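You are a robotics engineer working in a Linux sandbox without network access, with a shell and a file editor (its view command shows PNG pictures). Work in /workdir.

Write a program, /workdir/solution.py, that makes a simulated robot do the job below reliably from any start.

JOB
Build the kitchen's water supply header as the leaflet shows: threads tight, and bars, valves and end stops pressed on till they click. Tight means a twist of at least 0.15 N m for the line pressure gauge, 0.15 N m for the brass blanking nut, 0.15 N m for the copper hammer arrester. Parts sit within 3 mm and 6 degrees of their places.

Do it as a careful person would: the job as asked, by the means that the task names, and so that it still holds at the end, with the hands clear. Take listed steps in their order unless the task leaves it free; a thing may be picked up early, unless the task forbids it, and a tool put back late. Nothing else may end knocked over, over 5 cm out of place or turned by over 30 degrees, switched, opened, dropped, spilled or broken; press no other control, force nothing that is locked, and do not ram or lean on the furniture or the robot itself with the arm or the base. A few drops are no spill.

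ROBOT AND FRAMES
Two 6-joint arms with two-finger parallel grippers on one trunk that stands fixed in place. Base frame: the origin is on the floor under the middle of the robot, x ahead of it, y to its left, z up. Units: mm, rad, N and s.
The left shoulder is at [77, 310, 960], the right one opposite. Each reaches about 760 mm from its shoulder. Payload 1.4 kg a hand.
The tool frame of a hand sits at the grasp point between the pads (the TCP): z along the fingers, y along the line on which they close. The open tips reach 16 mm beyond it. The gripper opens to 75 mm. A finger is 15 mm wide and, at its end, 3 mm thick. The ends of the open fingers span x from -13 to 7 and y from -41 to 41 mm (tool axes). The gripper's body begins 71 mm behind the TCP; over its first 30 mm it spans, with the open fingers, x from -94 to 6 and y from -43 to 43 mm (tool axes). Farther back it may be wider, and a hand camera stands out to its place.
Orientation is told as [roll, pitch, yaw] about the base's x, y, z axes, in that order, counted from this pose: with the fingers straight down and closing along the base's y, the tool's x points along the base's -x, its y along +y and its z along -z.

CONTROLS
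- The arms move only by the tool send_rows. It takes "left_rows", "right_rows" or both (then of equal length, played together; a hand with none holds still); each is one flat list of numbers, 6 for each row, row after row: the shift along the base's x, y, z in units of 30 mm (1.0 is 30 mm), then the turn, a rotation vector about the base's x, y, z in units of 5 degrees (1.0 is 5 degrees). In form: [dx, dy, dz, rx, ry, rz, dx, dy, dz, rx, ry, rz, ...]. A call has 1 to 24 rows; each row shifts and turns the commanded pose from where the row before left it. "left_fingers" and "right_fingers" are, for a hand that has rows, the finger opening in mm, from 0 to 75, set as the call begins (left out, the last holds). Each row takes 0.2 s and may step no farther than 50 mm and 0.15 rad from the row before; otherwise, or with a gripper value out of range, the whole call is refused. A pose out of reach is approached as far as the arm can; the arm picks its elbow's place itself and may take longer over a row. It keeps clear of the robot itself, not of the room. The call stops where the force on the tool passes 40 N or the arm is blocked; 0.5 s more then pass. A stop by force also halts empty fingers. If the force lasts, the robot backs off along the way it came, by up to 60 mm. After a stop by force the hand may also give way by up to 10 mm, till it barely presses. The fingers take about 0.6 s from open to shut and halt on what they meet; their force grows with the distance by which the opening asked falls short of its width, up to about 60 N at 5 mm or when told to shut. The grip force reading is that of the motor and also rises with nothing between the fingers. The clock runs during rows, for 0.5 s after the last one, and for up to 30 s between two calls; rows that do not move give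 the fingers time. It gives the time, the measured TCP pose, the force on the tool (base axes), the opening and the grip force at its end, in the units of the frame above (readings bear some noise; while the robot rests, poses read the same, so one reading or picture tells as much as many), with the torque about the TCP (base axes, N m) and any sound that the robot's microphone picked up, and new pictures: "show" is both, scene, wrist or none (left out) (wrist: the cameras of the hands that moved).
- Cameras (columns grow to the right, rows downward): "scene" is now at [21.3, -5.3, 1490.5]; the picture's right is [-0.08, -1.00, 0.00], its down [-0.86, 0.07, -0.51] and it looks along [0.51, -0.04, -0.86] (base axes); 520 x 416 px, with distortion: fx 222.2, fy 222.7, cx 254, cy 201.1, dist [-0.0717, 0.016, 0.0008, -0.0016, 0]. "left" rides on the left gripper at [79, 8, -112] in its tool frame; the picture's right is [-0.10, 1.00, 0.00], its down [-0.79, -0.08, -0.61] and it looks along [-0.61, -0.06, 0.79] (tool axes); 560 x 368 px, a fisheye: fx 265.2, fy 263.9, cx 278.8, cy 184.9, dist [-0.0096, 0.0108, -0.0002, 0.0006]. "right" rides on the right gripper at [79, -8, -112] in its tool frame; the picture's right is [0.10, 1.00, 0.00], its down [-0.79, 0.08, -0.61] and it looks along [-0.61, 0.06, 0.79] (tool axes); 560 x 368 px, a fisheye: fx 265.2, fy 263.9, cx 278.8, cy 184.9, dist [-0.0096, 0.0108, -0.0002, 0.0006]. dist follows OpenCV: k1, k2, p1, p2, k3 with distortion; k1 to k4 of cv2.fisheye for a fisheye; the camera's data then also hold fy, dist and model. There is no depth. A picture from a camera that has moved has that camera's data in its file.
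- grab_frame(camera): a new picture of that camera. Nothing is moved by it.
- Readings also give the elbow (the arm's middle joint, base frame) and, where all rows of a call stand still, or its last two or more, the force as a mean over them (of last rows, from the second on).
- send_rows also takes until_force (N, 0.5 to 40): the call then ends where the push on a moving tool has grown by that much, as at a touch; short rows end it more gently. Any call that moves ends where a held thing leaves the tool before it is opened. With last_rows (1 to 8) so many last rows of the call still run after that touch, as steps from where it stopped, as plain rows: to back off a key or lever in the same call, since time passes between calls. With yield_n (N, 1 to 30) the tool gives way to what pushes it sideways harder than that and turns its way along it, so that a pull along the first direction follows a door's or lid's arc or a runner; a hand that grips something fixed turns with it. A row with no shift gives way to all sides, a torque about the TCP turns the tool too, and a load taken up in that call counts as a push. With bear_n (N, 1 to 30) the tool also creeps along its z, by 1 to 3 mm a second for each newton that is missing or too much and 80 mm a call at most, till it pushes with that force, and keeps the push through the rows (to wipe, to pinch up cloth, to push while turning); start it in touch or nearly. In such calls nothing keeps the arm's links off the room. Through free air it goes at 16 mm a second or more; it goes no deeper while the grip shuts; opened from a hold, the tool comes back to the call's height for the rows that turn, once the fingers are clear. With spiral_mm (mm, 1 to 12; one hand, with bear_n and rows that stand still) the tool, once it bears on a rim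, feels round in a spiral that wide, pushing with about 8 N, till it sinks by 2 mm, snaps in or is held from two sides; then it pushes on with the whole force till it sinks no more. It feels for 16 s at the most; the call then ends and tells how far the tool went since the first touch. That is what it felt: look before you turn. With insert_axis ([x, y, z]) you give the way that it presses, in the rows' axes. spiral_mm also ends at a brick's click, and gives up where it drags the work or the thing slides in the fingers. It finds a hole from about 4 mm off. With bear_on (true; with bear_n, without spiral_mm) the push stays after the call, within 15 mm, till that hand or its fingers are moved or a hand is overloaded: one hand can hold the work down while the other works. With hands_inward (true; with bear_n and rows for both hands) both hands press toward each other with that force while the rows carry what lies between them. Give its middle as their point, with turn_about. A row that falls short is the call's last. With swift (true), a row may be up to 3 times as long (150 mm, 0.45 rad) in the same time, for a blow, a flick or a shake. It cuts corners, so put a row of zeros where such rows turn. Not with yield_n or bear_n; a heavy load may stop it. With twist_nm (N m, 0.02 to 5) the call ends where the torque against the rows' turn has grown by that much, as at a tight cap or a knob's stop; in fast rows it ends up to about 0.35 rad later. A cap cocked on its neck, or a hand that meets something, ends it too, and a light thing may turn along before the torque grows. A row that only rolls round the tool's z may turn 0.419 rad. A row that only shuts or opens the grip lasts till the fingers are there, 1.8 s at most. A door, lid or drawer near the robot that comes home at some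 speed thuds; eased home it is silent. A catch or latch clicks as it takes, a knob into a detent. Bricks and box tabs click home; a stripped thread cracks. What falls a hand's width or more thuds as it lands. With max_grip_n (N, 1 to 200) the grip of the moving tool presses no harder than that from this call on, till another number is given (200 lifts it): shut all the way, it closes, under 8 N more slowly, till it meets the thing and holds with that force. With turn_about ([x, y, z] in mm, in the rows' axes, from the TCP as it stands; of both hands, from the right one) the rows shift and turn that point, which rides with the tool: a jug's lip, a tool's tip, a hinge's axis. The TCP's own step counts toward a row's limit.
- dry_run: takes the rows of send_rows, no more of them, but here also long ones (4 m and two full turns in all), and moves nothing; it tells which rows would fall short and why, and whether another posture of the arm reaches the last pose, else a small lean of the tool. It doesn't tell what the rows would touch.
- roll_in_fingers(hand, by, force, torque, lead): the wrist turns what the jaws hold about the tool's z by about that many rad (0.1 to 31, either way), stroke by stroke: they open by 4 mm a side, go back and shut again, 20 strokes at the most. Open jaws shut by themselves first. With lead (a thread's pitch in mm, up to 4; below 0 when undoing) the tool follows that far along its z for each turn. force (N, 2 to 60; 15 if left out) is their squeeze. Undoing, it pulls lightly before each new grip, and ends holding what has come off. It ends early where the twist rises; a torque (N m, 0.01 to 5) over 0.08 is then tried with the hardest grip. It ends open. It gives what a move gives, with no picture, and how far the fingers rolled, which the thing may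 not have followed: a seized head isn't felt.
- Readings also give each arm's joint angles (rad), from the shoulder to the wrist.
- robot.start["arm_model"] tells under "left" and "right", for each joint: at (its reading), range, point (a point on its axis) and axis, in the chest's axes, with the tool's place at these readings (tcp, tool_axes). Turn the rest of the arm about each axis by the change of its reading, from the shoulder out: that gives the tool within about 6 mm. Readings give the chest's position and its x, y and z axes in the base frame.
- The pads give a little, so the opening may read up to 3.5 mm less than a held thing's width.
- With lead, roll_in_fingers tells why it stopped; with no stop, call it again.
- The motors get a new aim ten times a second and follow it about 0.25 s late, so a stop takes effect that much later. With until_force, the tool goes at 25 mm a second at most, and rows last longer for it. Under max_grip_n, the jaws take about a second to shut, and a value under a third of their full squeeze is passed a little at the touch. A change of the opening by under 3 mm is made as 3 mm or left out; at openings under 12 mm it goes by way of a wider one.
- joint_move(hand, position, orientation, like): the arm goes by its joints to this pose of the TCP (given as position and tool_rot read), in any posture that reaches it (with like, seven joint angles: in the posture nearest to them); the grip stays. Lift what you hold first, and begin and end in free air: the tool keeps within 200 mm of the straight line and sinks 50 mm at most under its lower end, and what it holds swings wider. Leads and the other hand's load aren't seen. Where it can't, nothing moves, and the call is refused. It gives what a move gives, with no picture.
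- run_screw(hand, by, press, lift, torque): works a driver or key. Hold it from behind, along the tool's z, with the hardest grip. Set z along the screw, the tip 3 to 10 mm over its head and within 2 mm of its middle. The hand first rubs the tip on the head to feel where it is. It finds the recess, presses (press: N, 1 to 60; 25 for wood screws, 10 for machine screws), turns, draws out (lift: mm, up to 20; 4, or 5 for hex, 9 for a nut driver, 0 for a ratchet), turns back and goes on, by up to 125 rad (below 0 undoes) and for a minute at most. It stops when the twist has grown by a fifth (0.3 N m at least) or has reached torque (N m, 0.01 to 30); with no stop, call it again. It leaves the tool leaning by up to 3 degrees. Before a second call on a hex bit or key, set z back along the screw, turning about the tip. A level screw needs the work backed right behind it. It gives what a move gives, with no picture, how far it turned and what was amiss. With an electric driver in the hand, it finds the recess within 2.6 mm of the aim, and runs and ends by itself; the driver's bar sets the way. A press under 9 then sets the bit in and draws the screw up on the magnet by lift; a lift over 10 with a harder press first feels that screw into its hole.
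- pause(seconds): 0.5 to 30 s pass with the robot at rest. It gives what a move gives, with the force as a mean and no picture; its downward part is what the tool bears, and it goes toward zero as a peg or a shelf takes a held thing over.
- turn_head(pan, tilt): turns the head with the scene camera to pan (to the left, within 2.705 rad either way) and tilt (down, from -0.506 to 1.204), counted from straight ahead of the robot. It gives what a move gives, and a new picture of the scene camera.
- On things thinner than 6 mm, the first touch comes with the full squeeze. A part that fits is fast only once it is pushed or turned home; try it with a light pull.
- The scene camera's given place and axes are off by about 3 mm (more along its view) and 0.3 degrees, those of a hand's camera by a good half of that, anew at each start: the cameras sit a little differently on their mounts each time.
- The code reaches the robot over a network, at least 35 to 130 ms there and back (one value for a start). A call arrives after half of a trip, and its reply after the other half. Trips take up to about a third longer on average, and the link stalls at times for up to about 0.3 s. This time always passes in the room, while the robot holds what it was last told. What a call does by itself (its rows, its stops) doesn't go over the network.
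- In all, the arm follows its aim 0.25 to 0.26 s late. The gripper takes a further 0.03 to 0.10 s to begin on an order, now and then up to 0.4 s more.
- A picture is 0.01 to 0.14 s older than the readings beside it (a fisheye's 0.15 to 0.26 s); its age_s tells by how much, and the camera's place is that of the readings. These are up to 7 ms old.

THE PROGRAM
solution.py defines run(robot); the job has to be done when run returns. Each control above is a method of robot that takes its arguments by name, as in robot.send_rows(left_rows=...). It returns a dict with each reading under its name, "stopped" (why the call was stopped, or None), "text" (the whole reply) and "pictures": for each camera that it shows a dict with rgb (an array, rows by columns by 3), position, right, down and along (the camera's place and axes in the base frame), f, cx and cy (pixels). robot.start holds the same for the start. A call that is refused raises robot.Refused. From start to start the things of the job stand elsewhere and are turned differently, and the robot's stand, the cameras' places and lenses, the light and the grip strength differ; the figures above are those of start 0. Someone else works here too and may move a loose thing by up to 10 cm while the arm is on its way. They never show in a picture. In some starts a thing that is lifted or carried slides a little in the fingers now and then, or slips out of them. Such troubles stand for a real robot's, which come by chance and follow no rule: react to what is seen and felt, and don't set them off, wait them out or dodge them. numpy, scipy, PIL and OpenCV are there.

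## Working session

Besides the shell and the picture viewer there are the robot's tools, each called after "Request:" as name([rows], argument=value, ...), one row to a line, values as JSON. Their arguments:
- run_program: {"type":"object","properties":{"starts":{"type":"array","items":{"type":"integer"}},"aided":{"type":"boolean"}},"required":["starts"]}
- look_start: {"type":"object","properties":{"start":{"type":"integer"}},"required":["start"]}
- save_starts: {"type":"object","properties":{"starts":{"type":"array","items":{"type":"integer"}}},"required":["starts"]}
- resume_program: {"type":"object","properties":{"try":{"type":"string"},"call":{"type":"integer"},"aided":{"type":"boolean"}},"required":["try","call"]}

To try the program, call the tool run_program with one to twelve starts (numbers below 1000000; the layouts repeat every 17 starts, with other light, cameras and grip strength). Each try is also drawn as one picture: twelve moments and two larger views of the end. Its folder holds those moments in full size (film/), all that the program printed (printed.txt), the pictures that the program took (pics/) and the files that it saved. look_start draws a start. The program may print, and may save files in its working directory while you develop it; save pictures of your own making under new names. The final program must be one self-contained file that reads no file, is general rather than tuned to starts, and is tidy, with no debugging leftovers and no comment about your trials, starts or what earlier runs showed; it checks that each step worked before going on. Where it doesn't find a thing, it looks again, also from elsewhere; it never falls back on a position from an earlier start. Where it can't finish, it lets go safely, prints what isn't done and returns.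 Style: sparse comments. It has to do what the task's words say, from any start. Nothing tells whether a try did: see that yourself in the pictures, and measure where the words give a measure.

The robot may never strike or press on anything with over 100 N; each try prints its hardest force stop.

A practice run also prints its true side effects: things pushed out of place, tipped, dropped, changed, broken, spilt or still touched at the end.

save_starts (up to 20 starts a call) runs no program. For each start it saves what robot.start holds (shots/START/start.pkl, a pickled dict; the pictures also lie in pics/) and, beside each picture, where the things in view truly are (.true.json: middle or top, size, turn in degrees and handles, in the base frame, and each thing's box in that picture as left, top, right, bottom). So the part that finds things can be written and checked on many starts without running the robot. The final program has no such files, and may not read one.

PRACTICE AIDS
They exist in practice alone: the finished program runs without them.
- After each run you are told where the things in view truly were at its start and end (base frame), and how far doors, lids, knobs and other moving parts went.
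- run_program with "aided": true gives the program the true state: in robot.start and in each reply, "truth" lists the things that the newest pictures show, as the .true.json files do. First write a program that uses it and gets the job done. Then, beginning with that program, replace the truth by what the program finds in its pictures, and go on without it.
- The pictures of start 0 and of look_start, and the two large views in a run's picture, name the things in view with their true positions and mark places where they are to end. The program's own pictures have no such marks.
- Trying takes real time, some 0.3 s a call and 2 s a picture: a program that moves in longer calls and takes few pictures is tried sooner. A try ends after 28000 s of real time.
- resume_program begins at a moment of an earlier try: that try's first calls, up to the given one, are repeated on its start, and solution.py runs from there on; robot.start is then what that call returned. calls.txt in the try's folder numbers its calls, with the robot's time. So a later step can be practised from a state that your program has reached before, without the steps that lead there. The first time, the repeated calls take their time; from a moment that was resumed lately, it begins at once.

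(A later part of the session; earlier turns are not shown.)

Request:
run_program(starts=[119,121,123,124,125,131,133,128], aided=true)

```text
start 119: the program ran to its end; ended at 1507 s after 880 calls; force stops 0; side effects: none; picture: runs/031_start119/film.png
truly, at the start (base frame, mm): red test pipe middle [367.0, -225.0, 787.0], turned -91.0 degrees; red test pipe middle [535.0, -227.0, 787.0], turned -91.0 degrees; blue test pipe middle [423.0, -226.0, 787.0], turned -91.0 degrees; blue test pipe middle [591.0, -228.0, 787.0], turned -91.0 degrees; blue test pipe middle [479.0, -226.0, 787.0], turned -91.0 degrees; red header bar middle [461.0, 421.0, 773.0], turned 6.0 degrees; red push-fit valve middle [319.0, -287.0, 755.0], turned -164.0 degrees; brass end stop middle [365.0, 268.0, 763.0], turned -84.0 degrees; red push-fit valve middle [535.0, -299.0, 779.0], turned -1.0 degrees; brass end stop middle [532.0, 285.0, 763.0], turned -84.0 degrees; blue header bar middle [477.0, -364.0, 773.0], turned -1.0 degrees; blue push-fit valve middle [423.0, -298.0, 779.0], turned -1.0 degrees; brass end stop middle [420.0, 274.0, 763.0], turned -84.0 degrees; blue push-fit valve middle [591.0, -300.0, 779.0], turned -1.0 degrees; brass end stop middle [588.0, 290.0, 763.0], turned -84.0 degrees; blue push-fit valve middle [479.0, -298.0, 779.0], turned -1.0 degrees
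truly, at the end (base frame, mm): red test pipe middle [588.0, 30.0, 868.0], turned -65.0 degrees; red test pipe middle [589.0, 90.0, 868.0], turned -125.0 degrees; blue test pipe middle [488.0, -30.0, 868.0], turned -7.0 degrees; blue test pipe middle [488.0, 89.0, 868.0], turned -68.0 degrees; blue test pipe middle [488.0, 29.0, 868.0], turned -130.0 degrees; red header bar middle [588.0, 11.0, 789.0], turned -90.0 degrees; red push-fit valve middle [582.0, 90.0, 823.0], turned -90.0 degrees; brass end stop middle [488.0, 89.0, 900.0], turned -38.0 degrees; red push-fit valve middle [582.0, 30.0, 823.0], turned -90.0 degrees; brass end stop middle [488.0, 30.0, 900.0], turned -109.0 degrees; blue header bar middle [488.0, 11.0, 789.0], turned -90.0 degrees; blue push-fit valve middle [482.0, 30.0, 823.0], turned -92.0 degrees; brass end stop middle [589.0, 90.0, 900.0], turned -147.0 degrees; blue push-fit valve middle [482.0, 90.0, 823.0], turned -90.0 degrees; brass end stop middle [488.0, -30.0, 900.0], turned -117.0 degrees; blue push-fit valve middle [482.0, -30.0, 823.0], turned -90.0 degrees
DONE 20 of 20 t 1507.0 cpu 126 real 2891 MB 299

start 121: the program ran to its end; ended at 1472 s after 894 calls; force stops 0; side effects: none; picture: runs/031_start121/film.png
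truly, at the start (base frame, mm): red test pipe middle [376.0, -206.0, 787.0], turned -95.0 degrees; red test pipe middle [543.0, -221.0, 787.0], turned -95.0 degrees; blue test pipe middle [432.0, -211.0, 787.0], turned -95.0 degrees; blue test pipe middle [599.0, -227.0, 787.0], turned -95.0 degrees; blue test pipe middle [488.0, -216.0, 787.0], turned -95.0 degrees; red header bar middle [467.0, 409.0, 773.0], turned 1.0 degrees; red push-fit valve middle [356.0, -267.0, 763.0], turned 171.0 degrees; brass end stop middle [359.0, 265.0, 763.0], turned -89.0 degrees; red push-fit valve middle [537.0, -293.0, 779.0], turned -5.0 degrees; brass end stop middle [527.0, 268.0, 763.0], turned -89.0 degrees; blue header bar middle [474.0, -353.0, 773.0], turned -5.0 degrees; blue push-fit valve middle [425.0, -283.0, 779.0], turned -5.0 degrees; brass end stop middle [415.0, 266.0, 763.0], turned -89.0 degrees; blue push-fit valve middle [593.0, -298.0, 779.0], turned -5.0 degrees; brass end stop middle [583.0, 270.0, 763.0], turned -89.0 degrees; blue push-fit valve middle [481.0, -288.0, 779.0], turned -5.0 degrees
truly, at the end (base frame, mm): red test pipe middle [588.0, 80.0, 868.0], turned -59.0 degrees; red test pipe middle [589.0, 140.0, 868.0], turned -160.0 degrees; blue test pipe middle [488.0, 80.0, 868.0], turned 1.0 degrees; blue test pipe middle [488.0, 140.0, 868.0], turned -65.0 degrees; blue test pipe middle [488.0, 20.0, 868.0], turned 7.0 degrees; red header bar middle [588.0, 61.0, 789.0], turned -90.0 degrees; red push-fit valve middle [582.0, 140.0, 823.0], turned -90.0 degrees; brass end stop middle [488.0, 140.0, 900.0], turned 157.0 degrees; red push-fit valve middle [582.0, 80.0, 823.0], turned -91.0 degrees; brass end stop middle [588.0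, 80.0, 900.0], turned -153.0 degrees; blue header bar middle [488.0, 61.0, 789.0], turned -90.0 degrees; blue push-fit valve middle [482.0, 20.0, 823.0], turned -90.0 degrees; brass end stop middle [488.0, 80.0, 900.0], turned -178.0 degrees; blue push-fit valve middle [482.0, 140.0, 823.0], turned -91.0 degrees; brass end stop middle [488.0, 20.0, 900.0], turned -108.0 degrees; blue push-fit valve middle [482.0, 80.0, 823.0], turned -90.0 degrees
DONE 20 of 20 t 1472.3 cpu 127 real 2827 MB 315

start 123: the program ran to its end; ended at 1463 s after 864 calls; force stops 0; side effects: none; picture: runs/031_start123/film.png
truly, at the start (base frame, mm): red test pipe middle [368.0, -292.0, 787.0], turned -87.0 degrees; red test pipe middle [536.0, -283.0, 787.0], turned -87.0 degrees; blue test pipe middle [424.0, -289.0, 787.0], turned -87.0 degrees; blue test pipe middle [592.0, -280.0, 787.0], turned -87.0 degrees; blue test pipe middle [480.0, -286.0, 787.0], turned -87.0 degrees; red header bar middle [479.0, 325.0, 773.0], turned 0.0 degrees; red push-fit valve middle [354.0, -351.0, 763.0], turned -177.0 degrees; brass end stop middle [330.0, 136.0, 753.0], turned 56.0 degrees; red push-fit valve middle [540.0, -355.0, 779.0], turned 3.0 degrees; brass end stop middle [536.0, 183.0, 763.0], turned -90.0 degrees; blue header bar middle [487.0, -424.0, 773.0], turned 3.0 degrees; blue push-fit valve middle [428.0, -361.0, 779.0], turned 3.0 degrees; brass end stop middle [424.0, 183.0, 763.0], turned -90.0 degrees; blue push-fit valve middle [596.0, -352.0, 779.0], turned 3.0 degrees; brass end stop middle [592.0, 183.0, 763.0], turned -90.0 degrees; blue push-fit valve middle [484.0, -358.0, 779.0], turned 3.0 degrees
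truly, at the end (base frame, mm): red test pipe middle [588.0, -21.0, 868.0], turned -135.0 degrees; red test pipe middle [588.0, 40.0, 868.0], turned -122.0 degrees; blue test pipe middle [488.0, -20.0, 868.0], turned -72.0 degrees; blue test pipe middle [488.0, 40.0, 868.0], turned -47.0 degrees; blue test pipe middle [488.0, -80.0, 868.0], turned -81.0 degrees; red header bar middle [588.0, -39.0, 789.0], turned -90.0 degrees; red push-fit valve middle [582.0, 40.0, 823.0], turned -90.0 degrees; brass end stop middle [488.0, -80.0, 900.0], turned 38.0 degrees; red push-fit valve middle [582.0, -20.0, 823.0], turned -89.0 degrees; brass end stop middle [588.0, 40.0, 900.0], turned -153.0 degrees; blue header bar middle [488.0, -39.0, 789.0], turned -90.0 degrees; blue push-fit valve middle [482.0, -20.0, 823.0], turned -90.0 degrees; brass end stop middle [488.0, 40.0, 900.0], turned -174.0 degrees; blue push-fit valve middle [482.0, 40.0, 823.0], turned -89.0 degrees; brass end stop middle [588.0, -20.0, 900.0], turned -107.0 degrees; blue push-fit valve middle [482.0, -80.0, 823.0], turned -90.0 degrees
DONE 20 of 20 t 1462.8 cpu 135 real 2766 MB 290

start 124: the program ran to its end; ended at 1607 s after 898 calls; force stops 0; side effects: none; picture: runs/031_start124/film.png
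truly, at the start (base frame, mm): red test pipe middle [354.0, -190.0, 787.0], turned -85.0 degrees; red test pipe middle [521.0, -177.0, 787.0], turned -85.0 degrees; blue test pipe middle [410.0, -185.0, 787.0], turned -85.0 degrees; blue test pipe middle [577.0, -172.0, 787.0], turned -85.0 degrees; blue test pipe middle [466.0, -181.0, 787.0], turned -85.0 degrees; red header bar middle [494.0, 473.0, 773.0], turned 2.0 degrees; red push-fit valve middle [341.0, -249.0, 763.0], turned 163.0 degrees; brass end stop middle [387.0, 328.0, 763.0], turned -88.0 degrees; red push-fit valve middle [527.0, -248.0, 779.0], turned 5.0 degrees; brass end stop middle [555.0, 332.0, 763.0], turned -88.0 degrees; blue header bar middle [474.0, -358.0, 770.0], turned -10.0 degrees; blue push-fit valve middle [416.0, -257.0, 779.0], turned 5.0 degrees; brass end stop middle [443.0, 329.0, 763.0], turned -88.0 degrees; blue push-fit valve middle [583.0, -244.0, 779.0], turned 5.0 degrees; brass end stop middle [611.0, 334.0, 763.0], turned -88.0 degrees; blue push-fit valve middle [471.0, -253.0, 779.0], turned 5.0 degrees
truly, at the end (base frame, mm): red test pipe middle [588.0, 130.0, 868.0], turned -38.0 degrees; red test pipe middle [589.0, 190.0, 868.0], turned -33.0 degrees; blue test pipe middle [489.0, 130.0, 868.0], turned -33.0 degrees; blue test pipe middle [489.0, 190.0, 868.0], turned -84.0 degrees; blue test pipe middle [488.0, 69.0, 868.0], turned 2.0 degrees; red header bar middle [588.0, 111.0, 789.0], turned -90.0 degrees; red push-fit valve middle [582.0, 190.0, 823.0], turned -91.0 degrees; brass end stop middle [488.0, 69.0, 900.0], turned -58.0 degrees; red push-fit valve middle [582.0, 130.0, 823.0], turned -89.0 degrees; brass end stop middle [589.0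, 190.0, 900.0], turned -88.0 degrees; blue header bar middle [488.0, 111.0, 789.0], turned -90.0 degrees; blue push-fit valve middle [482.0, 70.0, 823.0], turned -90.0 degrees; brass end stop middle [488.0, 130.0, 900.0], turned -122.0 degrees; blue push-fit valve middle [482.0, 190.0, 823.0], turned -90.0 degrees; brass end stop middle [488.0, 190.0, 900.0], turned -114.0 degrees; blue push-fit valve middle [482.0, 130.0, 823.0], turned -90.0 degrees
DONE 20 of 20 t 1606.5 cpu 150 real 3006 MB 399

start 125: the program ran to its end; ended at 2405 s after 1516 calls; force stops 0; side effects: none; picture: runs/031_start125/film.png
truly, at the start (base frame, mm): red test pipe middle [412.0, -253.0, 787.0], turned -94.0 degrees; red test pipe middle [579.0, -264.0, 787.0], turned -94.0 degrees; blue test pipe middle [468.0, -256.0, 787.0], turned -94.0 degrees; blue test pipe middle [635.0, -268.0, 787.0], turned -94.0 degrees; blue test pipe middle [524.0, -260.0, 787.0], turned -94.0 degrees; red header bar middle [524.0, 406.0, 773.0], turned -6.0 degrees; red push-fit valve middle [357.0, -318.0, 754.0], turned 144.0 degrees; brass end stop middle [399.0, 276.0, 763.0], turned -96.0 degrees; red push-fit valve middle [575.0, -336.0, 779.0], turned -4.0 degrees; brass end stop middle [566.0, 259.0, 763.0], turned -96.0 degrees; blue header bar middle [531.0, -436.0, 771.0], turned 19.0 degrees; blue push-fit valve middle [463.0, -328.0, 779.0], turned -4.0 degrees; brass end stop middle [455.0, 270.0, 763.0], turned -96.0 degrees; blue push-fit valve middle [630.0, -339.0, 779.0], turned -4.0 degrees; brass end stop middle [622.0, 253.0, 763.0], turned -96.0 degrees; blue push-fit valve middle [519.0, -332.0, 779.0], turned -4.0 degrees
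truly, at the end (base frame, mm): red test pipe middle [638.0, 30.0, 868.0], turned -54.0 degrees; red test pipe middle [638.0, 90.0, 868.0], turned -130.0 degrees; blue test pipe middle [538.0, 30.0, 868.0], turned -6.0 degrees; blue test pipe middle [538.0, 90.0, 868.0], turned -66.0 degrees; blue test pipe middle [538.0, -30.0, 868.0], turned -98.0 degrees; red header bar middle [638.0, 11.0, 789.0], turned -90.0 degrees; red push-fit valve middle [632.0, 89.0, 823.0], turned -87.0 degrees; brass end stop middle [538.0, 90.0, 900.0], turned -34.0 degrees; red push-fit valve middle [632.0, 29.0, 823.0], turned -87.0 degrees; brass end stop middle [638.0, 90.0, 900.0], turned -71.0 degrees; blue header bar middle [538.0, 11.0, 789.0], turned -90.0 degrees; blue push-fit valve middle [532.0, 30.0, 823.0], turned -90.0 degrees; brass end stop middle [638.0, 30.0, 900.0], turned 67.0 degrees; blue push-fit valve middle [532.0, 90.0, 823.0], turned -90.0 degrees; brass end stop middle [538.0, -30.0, 900.0], turned -136.0 degrees; blue push-fit valve middle [532.0, -30.0, 823.0], turned -90.0 degrees
#893 the stop doesn't go in
#1002 the stop doesn't go in
#1112 the stop doesn't go in
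#1223 the stop doesn't go in
#1323 the stop doesn't go in
DONE 20 of 20 t 2405.0 cpu 218 real 5129 MB 373

start 131: the program ran to its end; ended at 2620 s after 1678 calls; force stops 0; side effects: mf stop red2 is still touched; picture: runs/031_start131/film.png
truly, at the start (base frame, mm): red test pipe middle [401.0, -225.0, 787.0], turned -87.0 degrees; red test pipe middle [569.0, -217.0, 787.0], turned -87.0 degrees; blue test pipe middle [457.0, -222.0, 787.0], turned -87.0 degrees; blue test pipe middle [624.0, -214.0, 787.0], turned -87.0 degrees; blue test pipe middle [513.0, -219.0, 787.0], turned -87.0 degrees; red header bar middle [514.0, 393.0, 773.0], turned 1.0 degrees; red push-fit valve middle [367.0, -293.0, 754.0], turned 177.0 degrees; brass end stop middle [407.0, 249.0, 763.0], turned -89.0 degrees; red push-fit valve middle [572.0, -288.0, 779.0], turned 3.0 degrees; brass end stop middle [575.0, 253.0, 763.0], turned -89.0 degrees; blue header bar middle [519.0, -357.0, 773.0], turned 3.0 degrees; blue push-fit valve middle [460.0, -294.0, 779.0], turned 3.0 degrees; brass end stop middle [463.0, 250.0, 763.0], turned -89.0 degrees; blue push-fit valve middle [647.0, -278.0, 763.0], turned -1.0 degrees; brass end stop middle [631.0, 254.0, 763.0], turned -89.0 degrees; blue push-fit valve middle [516.0, -291.0, 779.0], turned 3.0 degrees
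truly, at the end (base frame, mm): red test pipe middle [638.0, 30.0, 868.0], turned -45.0 degrees; red test pipe middle [638.0, 90.0, 868.0], turned -128.0 degrees; blue test pipe middle [538.0, 29.0, 868.0], turned -14.0 degrees; blue test pipe middle [538.0, 89.0, 868.0], turned -66.0 degrees; blue test pipe middle [538.0, -30.0, 868.0], turned -48.0 degrees; red header bar middle [638.0, 11.0, 789.0], turned -90.0 degrees; red push-fit valve middle [632.0, 90.0, 823.0], turned -90.0 degrees; brass end stop middle [407.0, 249.0, 763.0], turned -89.0 degrees; red push-fit valve middle [632.0, 30.0, 823.0], turned -90.0 degrees; brass end stop middle [647.0, 23.0, 940.0], turned -93.0 degrees; blue header bar middle [538.0, 11.0, 789.0], turned -90.0 degrees; blue push-fit valve middle [532.0, 30.0, 823.0], turned -90.0 degrees; brass end stop middle [463.0, 250.0, 763.0], turned -89.0 degrees; blue push-fit valve middle [532.0, 90.0, 823.0], turned -90.0 degrees; brass end stop middle [631.0, 254.0, 763.0], turned -89.0 degrees; blue push-fit valve middle [532.0, -30.0, 823.0], turned -90.0 degrees
#475 the red valve hasn't clicked
#954 the stop doesn't go in
#1056 the stop doesn't go in
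#1156 the stop doesn't go in
#1261 the stop doesn't go in
#1366 the stop doesn't go in
#1469 the stop doesn't go in
#1577 the stop doesn't go in
#1678 the stop doesn't go in
DONE 15 of 20 t 2619.8 cpu 257 real 5471 MB 304

start 133: the program ran to its end; ended at 1920 s after 1179 calls; force stops 0; side effects: none; picture: runs/031_start133/film.png
truly, at the start (base frame, mm): red test pipe middle [412.0, -184.0, 787.0], turned -88.0 degrees; red test pipe middle [580.0, -179.0, 787.0], turned -88.0 degrees; blue test pipe middle [468.0, -183.0, 787.0], turned -88.0 degrees; blue test pipe middle [636.0, -177.0, 787.0], turned -88.0 degrees; blue test pipe middle [524.0, -181.0, 787.0], turned -88.0 degrees; red header bar middle [546.0, 444.0, 773.0], turned -2.0 degrees; red push-fit valve middle [369.0, -259.0, 755.0], turned -165.0 degrees; brass end stop middle [377.0, 310.0, 752.0], turned 84.0 degrees; red push-fit valve middle [582.0, -251.0, 779.0], turned 2.0 degrees; brass end stop middle [599.0, 300.0, 763.0], turned -92.0 degrees; blue header bar middle [528.0, -319.0, 773.0], turned 2.0 degrees; blue push-fit valve middle [470.0, -255.0, 779.0], turned 2.0 degrees; brass end stop middle [487.0, 304.0, 763.0], turned -92.0 degrees; blue push-fit valve middle [638.0, -249.0, 779.0], turned 2.0 degrees; brass end stop middle [655.0, 298.0, 763.0], turned -92.0 degrees; blue push-fit valve middle [526.0, -253.0, 779.0], turned 2.0 degrees
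truly, at the end (base frame, mm): red test pipe middle [638.0, 80.0, 868.0], turned -50.0 degrees; red test pipe middle [638.0, 140.0, 868.0], turned -66.0 degrees; blue test pipe middle [539.0, 80.0, 868.0], turned -124.0 degrees; blue test pipe middle [539.0, 139.0, 868.0], turned -76.0 degrees; blue test pipe middle [538.0, 20.0, 868.0], turned -101.0 degrees; red header bar middle [638.0, 61.0, 789.0], turned -90.0 degrees; red push-fit valve middle [632.0, 140.0, 823.0], turned -90.0 degrees; brass end stop middle [539.0, 139.0, 900.0], turned -168.0 degrees; red push-fit valve middle [632.0, 80.0, 823.0], turned -90.0 degrees; brass end stop middle [638.0, 80.0, 900.0], turned -140.0 degrees; blue header bar middle [538.0, 61.0, 789.0], turned -90.0 degrees; blue push-fit valve middle [532.0, 20.0, 823.0], turned -91.0 degrees; brass end stop middle [638.0, 140.0, 900.0], turned -46.0 degrees; blue push-fit valve middle [532.0, 140.0, 823.0], turned -90.0 degrees; brass end stop middle [538.0, 20.0, 900.0], turned -81.0 degrees; blue push-fit valve middle [532.0, 80.0, 823.0], turned -91.0 degrees
#532 the red valve hasn't clicked
DONE 20 of 20 t 1920.1 cpu 199 real 3600 MB 355

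start 128: the program ran to its end; ended at 2633 s after 1786 calls; force stops 0; side effects: none; picture: runs/031_start128/film.png
truly, at the start (base frame, mm): red test pipe middle [410.0, -193.0, 787.0], turned -95.0 degrees; red test pipe middle [577.0, -208.0, 787.0], turned -95.0 degrees; blue test pipe middle [466.0, -198.0, 787.0], turned -95.0 degrees; blue test pipe middle [633.0, -213.0, 787.0], turned -95.0 degrees; blue test pipe middle [521.0, -203.0, 787.0], turned -95.0 degrees; red header bar middle [522.0, 412.0, 773.0], turned -2.0 degrees; red push-fit valve middle [403.0, -264.0, 779.0], turned -5.0 degrees; brass end stop middle [407.0, 274.0, 763.0], turned -92.0 degrees; red push-fit valve middle [570.0, -280.0, 779.0], turned -5.0 degrees; brass end stop middle [575.0, 269.0, 763.0], turned -92.0 degrees; blue header bar middle [508.0, -340.0, 773.0], turned -5.0 degrees; blue push-fit valve middle [459.0, -270.0, 779.0], turned -5.0 degrees; brass end stop middle [463.0, 272.0, 763.0], turned -92.0 degrees; blue push-fit valve middle [626.0, -285.0, 779.0], turned -5.0 degrees; brass end stop middle [687.0, 263.0, 752.0], turned 94.0 degrees; blue push-fit valve middle [515.0, -275.0, 779.0], turned -5.0 degrees
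truly, at the end (base frame, mm): red test pipe middle [635.0, 81.0, 869.0], turned -69.0 degrees; red test pipe middle [638.0, 140.0, 868.0], turned -66.0 degrees; blue test pipe middle [538.0, 80.0, 868.0], turned -67.0 degrees; blue test pipe middle [538.0, 140.0, 868.0], turned -69.0 degrees; blue test pipe middle [537.0, 19.0, 868.0], turned -101.0 degrees; red header bar middle [638.0, 61.0, 789.0], turned -90.0 degrees; red push-fit valve middle [632.0, 140.0, 823.0], turned -90.0 degrees; brass end stop middle [407.0, 274.0, 763.0], turned -92.0 degrees; red push-fit valve middle [631.0, 80.0, 824.0], turned -89.0 degrees; brass end stop middle [705.0, -51.0, 768.0], turned 139.0 degrees; blue header bar middle [538.0, 61.0, 789.0], turned -90.0 degrees; blue push-fit valve middle [532.0, 20.0, 823.0], turned -90.0 degrees; brass end stop middle [463.0, 272.0, 763.0], turned -92.0 degrees; blue push-fit valve middle [532.0, 140.0, 823.0], turned -90.0 degrees; brass end stop middle [687.0, 263.0, 752.0], turned 94.0 degrees; blue push-fit valve middle [532.0, 80.0, 823.0], turned -91.0 degrees
#427 the red valve has to be taken another way
#973 the stop doesn't go in
#1085 the stop doesn't go in
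#1201 the stop doesn't go in
#1307 the stop doesn't go in
#1421 the stop doesn't go in
#1532 the stop doesn't go in
#1628 the stop doesn't go in
#1738 the stop doesn't go in
#1786 the stop didn't stay on
DONE 15 of 20 t 2632.7 cpu 239 real 5608 MB 329
```

```bash
cd /workdir; awk '/checkpoint 14/{f=1} f' runs/031_start131/log.txt | cut -c1-210 | head -70
```

```text
== checkpoint 14 at call 860 t=1583.6 cpu 170
LEG stop left True 1.3 h [ 0.  0. 20.] from (34, 50) to (-30, 50) [638.1  32.6 886.7] [0. 0. 1.]
  #863 look stop q [70] [572.2 255.5 749.3] [-0.2  0.2  3.6] err [-2.8  2.5 -0.8] tilt 0
  #868 look stop q [64] [637.5  31.7 923.2] [ -0.1   1.8 -60.3] inhand [-1.5 -1.1 17.6] (30, 51) err [-0.2  3.6 -0.9] tilt 1
  #868 look red pipe q [56, 57] [638.   33.  829.4] [ 0.8  0.5 46.1] err [ 0.4  2.7 -1.1] tilt 0
  #871 t=1608.2 lower stop 0 [ 0.8 -0.3  0. ] [ 0.7 -1.  17.7 -0.3 -0.  -0.1]
  #872 look stop q [67] [638.4  31.2 904.4] [ -0.2   0.5 -61.2] inhand [-1.5 -1.1 17.6] (31, 52) err [-0.4  3.2 -0.6] tilt 2
  #872 t=1608.2 lower stop 0 [ 0.8 -0.3  0. ] [ 0.4 -1.4 17.8  0.1  0.5 -0.9]
  #875 look stop q [63] [637.3  33.1 925.4] [ -0.    0.9 -61.6] inhand [-0.7 -0.5 17.5] (32, 52) err [-1.5  4.  -0.6] tilt 2
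  #875 look red pipe q [60] [638.3  33.3 828.6] [ 2.5  1.3 46.3] err [ 1.6  2.1 -1.9] tilt 0
  #877 t=1615.5 lower stop 1 [ 2.9 -1.6  0. ] [ 2.9 -1.4 17.7  0.1  0.1  0.2]
  #878 look stop q [67] [641.4  31.  904.7] [  0.    0.2 -59.9] inhand [-1.2 -0.8 17.6] (32, 52) err [-0.6  3.  -0.3] tilt 3
  #878 t=1615.5 lower stop 1 [ 2.9 -1.6  0. ] [ 3.3 -1.5 18.1  0.1  0.2  0.4]
  #881 look stop q [64] [641.   30.1 925.1] [ -0.1   0.1 -60.7] inhand [-0.9 -0.6 17.5] (32, 52) err [-2.   3.1 -1. ] tilt 3
  #881 look red pipe q [63] [638.4  33.6 828.1] [ 4.4  2.  44. ] err [ 2.6  1.5 -2.6] tilt 0
  #884 t=1623.5 lower stop 2 [ 5.1 -3.5  0. ] [ 5.2 -4.7 17.6 -0.2  0.2  0.1]
  #885 look stop q [68] [643.9  27.5 904.7] [ -0.2   0.1 -60.4] inhand [-1.4 -0.9 17.6] (32, 52) err [-1.1  2.6 -0.4] tilt 3
  #885 t=1623.5 lower stop 2 [ 5.1 -3.5  0. ] [ 5.8 -5.  18.  -0.2  0.2 -0. ]
  #888 look stop q [64] [644.   28.4 928.2] [ -0.1  -0.4 -60.3] inhand [-0.9 -0.6 17.5] (32, 52) err [-1.   3.5 -0.9] tilt 3
  #888 look red pipe q [63] [638.4  33.6 827.9] [ 4.4  2.2 43.8] err [ 2.7  1.5 -2.8] tilt 0
  #890 t=1630.5 lower stop 3 [ 4.7 -2.3  0. ] [ 3.9 -2.2 17.6 -0.   0.2 -0.1]
  #891 look stop q [69] [642.3  29.7 904.6] [ -0.1   0.2 -60.5] inhand [-1.4 -1.  17.6] (32, 52) err [-0.7  2.7 -0.4] tilt 3
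  #891 t=1630.5 lower stop 3 [ 4.7 -2.3  0. ] [ 4.2 -2.8 17.9 -0.   0.2 -0.2]
  #894 look stop q [64] [643.4  32.  927.3] [  0.1   0.  -60.1] inhand [-0.9 -0.6 17.5] (32, 52) err [-1.6  3.  -0.8] tilt 3
  #894 look red pipe q [60] [638.5  33.5 827.6] [ 5.   2.5 43. ] err [ 3.2  1.2 -3.1] tilt 0
  #896 t=1637.9 lower stop 4 [ 5.8 -4.8  0. ] [ 6.9 -6.3 18.1 -0.3 -0.2 -0. ]
  #897 look stop q [68] [644.6  25.3 904.7] [ -0.2  -0.1 -60.5] inhand [-1.3 -0.9 17.6] (32, 52) err [-0.4  3.4 -0.4] tilt 3
  #897 t=1637.9 lower stop 4 [ 5.8 -4.8  0. ] [ 6.6 -7.2 18.  -0.2 -0.  -0.2]
  #900 look stop q [64] [644.8  26.5 929.8] [ -0.   -0.5 -60.3] inhand [-0.9 -0.6 17.5] (32, 52) err [-1.3  3.6 -0.2] tilt 3
  #900 look red pipe q [63] [638.6  33.4 827.4] [ 4.5  2.5 42.9] err [ 3.2  1.4 -3.3] tilt 0
  #905 t=1648.1 lower stop 5 [ 6.3 -2.2  0. ] [ 5.7 -1.8 17.8  0.2  0.1 -0.1]
  #906 look stop q [68] [644.1  30.2 904.7] [  0.    0.3 -60.5] inhand [-1.3 -0.9 17.6] (32, 52) err [-0.8  3.2 -0.4] tilt 2
  #906 t=1648.1 lower stop 5 [ 6.3 -2.2  0. ] [ 6.1 -2.3 18.   0.2  0.2 -0.2]
  #909 look stop q [65] [643.9  29.7 926.5] [ -0.2  -0.1 -60.6] inhand [-0.8 -0.6 17.5] (32, 52) err [-1.1  3.7 -0.5] tilt 3
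  #909 look red pipe q [62] [638.4  33.3 827.6] [ 4.5  2.4 42.7] err [ 2.9  1.2 -3. ] tilt 0
  #912 t=1655.9 lower stop 6 [ 3.8 -4.1  0. ] [ 4.9 -5.7 17.3 -0.2 -0.4 -0.2]
  #913 look stop q [68] [643.1  25.7 904.7] [  0.   -0.4 -60.7] inhand [-1.2 -0.9 17.5] (32, 52) err [-1.   2.7 -0.4] tilt 3
  #913 t=1655.9 lower stop 6 [ 3.8 -4.1  0. ] [ 5.  -6.8 18.  -0.2 -0.4 -0.4]
  #916 look stop q [65] [642.   28.9 922.5] [  0.1   0.2 -60.2] inhand [-0.7 -0.6 17.5] (32, 52) err [-1.   3.8 -0.5] tilt 2
  #916 look red pipe q [63] [638.5  33.5 827.6] [ 4.6  2.6 47.2] err [ 3.2  1.5 -3. ] tilt 0
  #922 t=1666.3 lower stop 7 [ 8.4 -2.9  0. ] [ 8.3 -3.4 18.1 -0.1 -0.3 -0.3]
  #923 look stop q [68] [647.5  29.8 904.7] [  0.   -0.3 -60.6] inhand [-1.2 -0.8 17.5] (32, 52) err [-0.6  2.8 -0.3] tilt 3
  #923 t=1666.3 lower stop 7 [ 8.4 -2.9  0. ] [ 9.5 -2.7 18.  -0.1 -0.3 -0.3]
  #926 look stop q [64] [647.   28.2 929.2] [ -0.2  -0.2 -60.6] inhand [-0.7 -0.6 17.5] (33, 52) err [-1.   3.2 -0.8] tilt 3
  #926 look red pipe q [60] [638.6  33.3 827.5] [ 4.5  2.2 47.3] err [ 3.   1.3 -3.2] tilt 0
  #928 t=1673.8 lower stop 8 [ 2.4 -2.7  0. ] [ 2.6 -2.3 17.7  0.3 -0.1  0. ]
  #929 look stop q [69] [641.   29.  904.6] [  0.4  -0.1 -60.3] inhand [-1.1 -0.9 17.5] (33, 52) err [-1.1  3.  -0.5] tilt 3
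  #929 t=1673.8 lower stop 8 [ 2.4 -2.7  0. ] [ 3.  -3.4 17.9  0.3 -0.3 -0. ]
  #932 look stop q [65] [639.9  29.2 927.2] [  0.1  -0.2 -60.5] inhand [-0.5 -0.5 17.5] (33, 52) err [-1.1  3.2 -0.9] tilt 2
  #932 look red pipe q [62] [638.7  33.4 827.4] [ 5.1  2.8 47. ] err [ 2.6  1.1 -3.3] tilt 0
  #936 t=1683.0 lower stop 9 [ 9.7 -4.9  0. ] [10.5 -6.2 17.1 -0.2 -0.1 -0.4]
  #937 look stop q [68] [649.4  26.  904.6] [  0.   -0.3 -60.5] inhand [-1.  -0.8 17.5] (33, 52) err [-0.7  3.1 -0.4] tilt 3
  #937 t=1683.0 lower stop 9 [ 9.7 -4.9  0. ] [11.4 -6.4 18.  -0.1 -0.2 -0.2]
  #940 look stop q [65] [647.6  27.6 926.3] [  0.    0.3 -57.8] inhand [-0.7 -0.5 17.5] (30, 53) err [-1.4  3.6 -0.8] tilt 2
  #940 look red pipe q [62] [638.5  33.5 827.4] [ 5.2  2.4 47.3] err [ 3.2  1.1 -3.3] tilt 0
  #942 t=1690.4 lower stop 10 [ 2.8 -1.9  0. ] [ 3.5 -1.5 18.1  0.1 -0.2  0.1]
  #943 look stop q [68] [642.3  31.  904.7] [  0.2  -0.3 -60.2] inhand [-1.1 -0.9 17.5] (30, 52) err [-0.8  3.  -0.4] tilt 2
  #943 t=1690.4 lower stop 10 [ 2.8 -1.9  0. ] [ 4.3 -1.4 18.   0.1 -0.4  0.2]
  #946 look stop q [65] [641.3  29.9 928.2] [  0.2  -0.3 -61.4] inhand [-0.5 -0.4 17.4] (31, 52) err [-1.8  3.9 -0.9] tilt 3
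  #946 look red pipe q [63] [638.3  33.3 827.6] [ 4.8  2.3 47.5] err [ 2.9  1.1 -3.1] tilt 0
  #951 t=1700.3 lower stop 11 [ 8.  -5.9  0. ] [ 9.  -7.5 17.9 -0.2 -0.1  0.1]
  #952 look stop q [69] [646.9  24.3 904.7] [ -0.1  -0.2 -60.4] inhand [-1.  -0.8 17.5] (31, 52) err [-1.1  3.3 -0.4] tilt 2
  #952 t=1700.3 lower stop 11 [ 8.  -5.9  0. ] [ 8.9 -8.1 18.  -0.1 -0.1 -0.1]
!! #954 t=1703.4 Trouble("the stop doesn't go in")
the stop doesn't go in
  #962 look stop q [69] [ 439.2 -120.5  739.7] [  -0.2   -0.1 -120. ] err [ 1.2  1.5 -0.3] tilt 0
LEG stop left True 1.3 h [ 0.  0. 20.] from (-50, 50) to (-30, 50) [638.   32.4 886.7] [0. 0. 1.]
  #964 look stop q [67] [ 439.1 -120.9  739.5] [   0.2   -0.4 -120. ] err [ 1.   1.2 -0.6] tilt 0
  #970 look stop q [67] [638.3  32.5 925.7] [  0.4   2.9 -99.1] inhand [ 0.1 -0.1 20.8] (69, 52) err [-1.4  3.  -0.4] tilt 1
  #970 look red pipe q [66] [638.4  33.1 827.4] [ 4.1  2.2 45.2] err [ 2.7  1.2 -3.2] tilt 0
```

```bash
cd /workdir; awk '/checkpoint 14/{f=1} f' runs/031_start128/log.txt | cut -c1-210 | head -40;  echo; grep -n "checkpoint\|!!" runs/031_start125/log.txt | tail -14
```

```text
== checkpoint 14 at call 870 t=1479.0 cpu 127
LEG stop left True 1.3 h [ 0.  0. 20.] from (36, 50) to (-40, 50) [638.6  81.5 886.9] [0. 0. 1.]
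  #873 look stop q [65] [575.2 271.3 749.5] [-0.2  0.1 -4.6] err [ 0.2  2.3 -0.6] tilt 0
  #878 look stop q [60] [639.9  81.7 926.9] [ -1.    1.3 -79.9] inhand [-0.3 -0.3 17.2] (40, 51) err [ 0.2  2.7 -0.2] tilt 2
  #878 look red pipe q [59] [638.   82.2 829.3] [ 2.1  0.2 89.2] err [ 0.9  1.5 -1.2] tilt 0
  #881 t=1503.4 lower stop 0 [ 1.3 -0.9  0. ] [ 0.  -1.2 17.7 -0.   0.4 -0.2]
  #882 look stop q [60] [638.3  80.7 904.6] [ -0.3   0.7 -81.6] inhand [-0.1 -0.2 17.2] (41, 51) err [ 0.5  2.7 -0.4] tilt 1
  #882 t=1503.4 lower stop 0 [ 1.3 -0.9  0. ] [-0.3 -0.9 17.8  0.2  0.7 -1.1]
  #885 look stop q [54, 59] [639.9  81.9 933. ] [  0.6  -0.7 -82.1] inhand [ 0.9  0.5 17. ] (42, 51) err [-1.3  3.9  0. ] tilt 2
  #885 look red pipe q [61] [638.1  82.5 828.5] [ 5.9  0.7 89. ] err [ 1.8  1.3 -2.2] tilt 1
  #888 t=1512.4 lower stop 1 [ 4.9 -3.5  0. ] [ 7.1 -3.5 18.8  0.1  0.1  0.3]
  #889 look stop q [59] [645.9  78.  905. ] [ -0.1   0.8 -80.2] inhand [ 0.3  0.1 17.2] (42, 52) err [ 0.1  2.9 -0.1] tilt 1
  #889 t=1512.4 lower stop 1 [ 4.9 -3.5  0. ] [ 7.3 -3.6 18.1  0.4  0.6  0.3]
  #892 look stop q [56, 60] [643.8  78.  924.8] [ -0.2   0.3 -80.3] inhand [ 0.7  0.4 17.1] (42, 51) err [-1.1  3.  -0.2] tilt 1
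  #892 look red pipe q [56, 55] [638.3  82.2 828.2] [ 5.1  0.  89.9] err [ 2.4  0.1 -2.4] tilt 0
  #894 t=1519.9 lower stop 2 [ 4.2 -4.   0. ] [ 5.  -4.7 18.2  0.3 -0.   0.1]
  #895 look stop q [62] [644.   76.5 904.9] [  0.3   0.3 -79.7] inhand [ 0.2  0.  17.1] (41, 51) err [ 0.1  3.3 -0.2] tilt 1
  #895 t=1519.9 lower stop 2 [ 4.2 -4.   0. ] [ 5.4 -5.1 18.   0.4  0.   0.7]
  #898 look stop q [56, 58] [643.7  76.7 928.6] [  0.5  -1.  -79.4] inhand [ 0.9  0.6 17. ] (41, 51) err [-0.6  3.8  0.6] tilt 2
  #898 look red pipe q [58] [638.7  81.9 827.9] [ 4.9  0.1 90.6] err [ 2.8 -0.1 -2.7] tilt 0
  #904 t=1530.6 lower stop 3 [ 4.  -2.9  0. ] [ 5.8 -2.6 18.   0.3 -0.3  0.2]
  #905 look stop q [52, 62] [645.7  78.9 904.4] [  0.8   2.5 -78. ] inhand [-0.9 -0.9 17.6] (39, 53) err [ 1.   2.5 -0.7] tilt 1
  #905 t=1530.6 lower stop 3 [ 4.  -2.9  0. ] [ 7.1 -2.7 17.5  2.1  1.3  2.4]
  #908 look stop q [59] [642.6  78.7 924. ] [  0.4   1.4 -77.9] inhand [ 0.4  0.1 17.3] (38, 53) err [-0.2  3.4  0. ] tilt 1
  #908 look red pipe q [57, 54] [638.9  81.5 827.8] [ 5.   0.3 89.8] err [ 3.1 -0.4 -2.8] tilt 0
  #911 t=1538.8 lower stop 4 [ 4.5 -5.   0. ] [ 6.  -5.8 18.2 -0.  -0.2 -0.2]
  #912 look stop q [62] [645.   75.5 904.9] [  0.2  -0.  -80.9] inhand [ 0.1 -0.2 17.3] (38, 53) err [-0.1  2.5 -0.1] tilt 3
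  #912 t=1538.8 lower stop 4 [ 4.5 -5.   0. ] [ 6.4 -6.1 18.1  0.1 -0.1 -0.5]
  #915 look stop q [60] [643.7  77.5 924. ] [  0.2   0.4 -80.5] inhand [ 0.6  0.2 17.3] (39, 53) err [-0.2  3.4 -0.1] tilt 2
  #915 look red pipe q [55, 57] [639.   81.8 827.7] [ 6.5 -0.2 89.6] err [ 3.6 -1.  -3. ] tilt 0
  #919 t=1548.0 lower stop 5 [ 6.4 -4.6  0. ] [ 8.2 -5.  18.2 -0.1 -0.3 -0.1]
  #920 look stop q [61] [647.4  76.8 905. ] [ -0.   -0.5 -79.9] inhand [ 0.2 -0.1 17.2] (38, 53) err [ 0.3  2.9 -0. ] tilt 3
  #920 t=1548.0 lower stop 5 [ 6.4 -4.6  0. ] [ 8.8 -4.8 18.2 -0.3 -0.3  0.5]
  #923 look stop q [59] [645.2  77.7 923.8] [ -0.   -0.3 -79.7] inhand [ 0.6  0.2 17.2] (38, 53) err [-0.9  3.8 -0.3] tilt 3
  #923 look red pipe q [60] [638.8  81.9 828. ] [ 5.8 -0.6 93.3] err [ 3.  -0.7 -2.7] tilt 0
  #928 t=1558.3 lower stop 6 [ 3.  -5.2  0. ] [ 2.6 -5.3 17.5 -0.1  0.1  0.1]
  #929 look stop q [62] [641.4  75.2 905. ] [ -0.1  -0.4 -81.1] inhand [ 0.2 -0.  17.2] (39, 53) err [ 0.4  3.3 -0. ] tilt 2
  #929 t=1558.3 lower stop 6 [ 3.  -5.2  0. ] [ 2.8 -6.4 18.2 -0.3 -0.2 -0.6]
  #932 look stop q [58, 61] [642.8  76.9 927.6] [  0.1  -0.3 -80.7] inhand [ 0.8  0.3 17.2] (38, 53) err [-0.3  3.9 -0.4] tilt 2
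  #932 look red pipe q [61] [638.7  82.1 828. ] [ 6.2 -0.5 93.6] err [ 3.1 -0.6 -2.7] tilt 0

437:== checkpoint 11 at call 737 t=1359.1 cpu 128
449:== checkpoint 12 at call 755 t=1387.9 cpu 130
460:== checkpoint 13 at call 772 t=1414.7 cpu 133
471:== checkpoint 14 at call 791 t=1446.0 cpu 135
534:!! #893 t=1581.4 Trouble("the stop doesn't go in")
599:!! #1002 t=1721.5 Trouble("the stop doesn't go in")
664:!! #1112 t=1859.6 Trouble("the stop doesn't go in")
729:!! #1223 t=2001.4 Trouble("the stop doesn't go in")
794:!! #1323 t=2135.7 Trouble("the stop doesn't go in")
863:== checkpoint 15 at call 1436 t=2276.5 cpu 208
879:== checkpoint 16 at call 1455 t=2305.6 cpu 210
894:== checkpoint 17 at call 1475 t=2335.4 cpu 212
910:== checkpoint 18 at call 1494 t=2366.6 cpu 215
927:== checkpoint 19 at call 1515 t=2400.2 cpu 218
```

```bash
cd /workdir; cat dev/sh.py; ls runs/031_start131/ov_08[6-9]* ; python3 dev/sh.py 2 1 300,100,900,640 runs/031_start131/ov_0868_left.jpg runs/031_start131/ov_0872_left.jpg runs/031_start131/ov_0875_left.jpg runs/031_start131/ov_0881_left.jpg
```

```text
import sys,cv2
from sheet import sheet
# usage: sh.py cols scale x0,y0,x1,y1 files...
cols=int(sys.argv[1]);s=float(sys.argv[2]);c=[int(x) for x in sys.argv[3].split(',')]
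ims=[cv2.imread(f)[c[1]:c[3],c[0]:c[2]] for f in sys.argv[4:]]
sheet(ims,'/workdir/v/a.png',cols,s,[f.split('/')[-1][:-4] for f in sys.argv[4:]])
runs/031_start131/ov_0860_right.jpg
runs/031_start131/ov_0863_left.jpg
runs/031_start131/ov_0868_left.jpg
runs/031_start131/ov_0872_left.jpg
runs/031_start131/ov_0875_left.jpg
runs/031_start131/ov_0878_left.jpg
runs/031_start131/ov_0881_left.jpg
runs/031_start131/ov_0885_left.jpg
runs/031_start131/ov_0888_left.jpg
runs/031_start131/ov_0891_left.jpg
runs/031_start131/ov_0894_left.jpg
runs/031_start131/ov_0897_left.jpg
```

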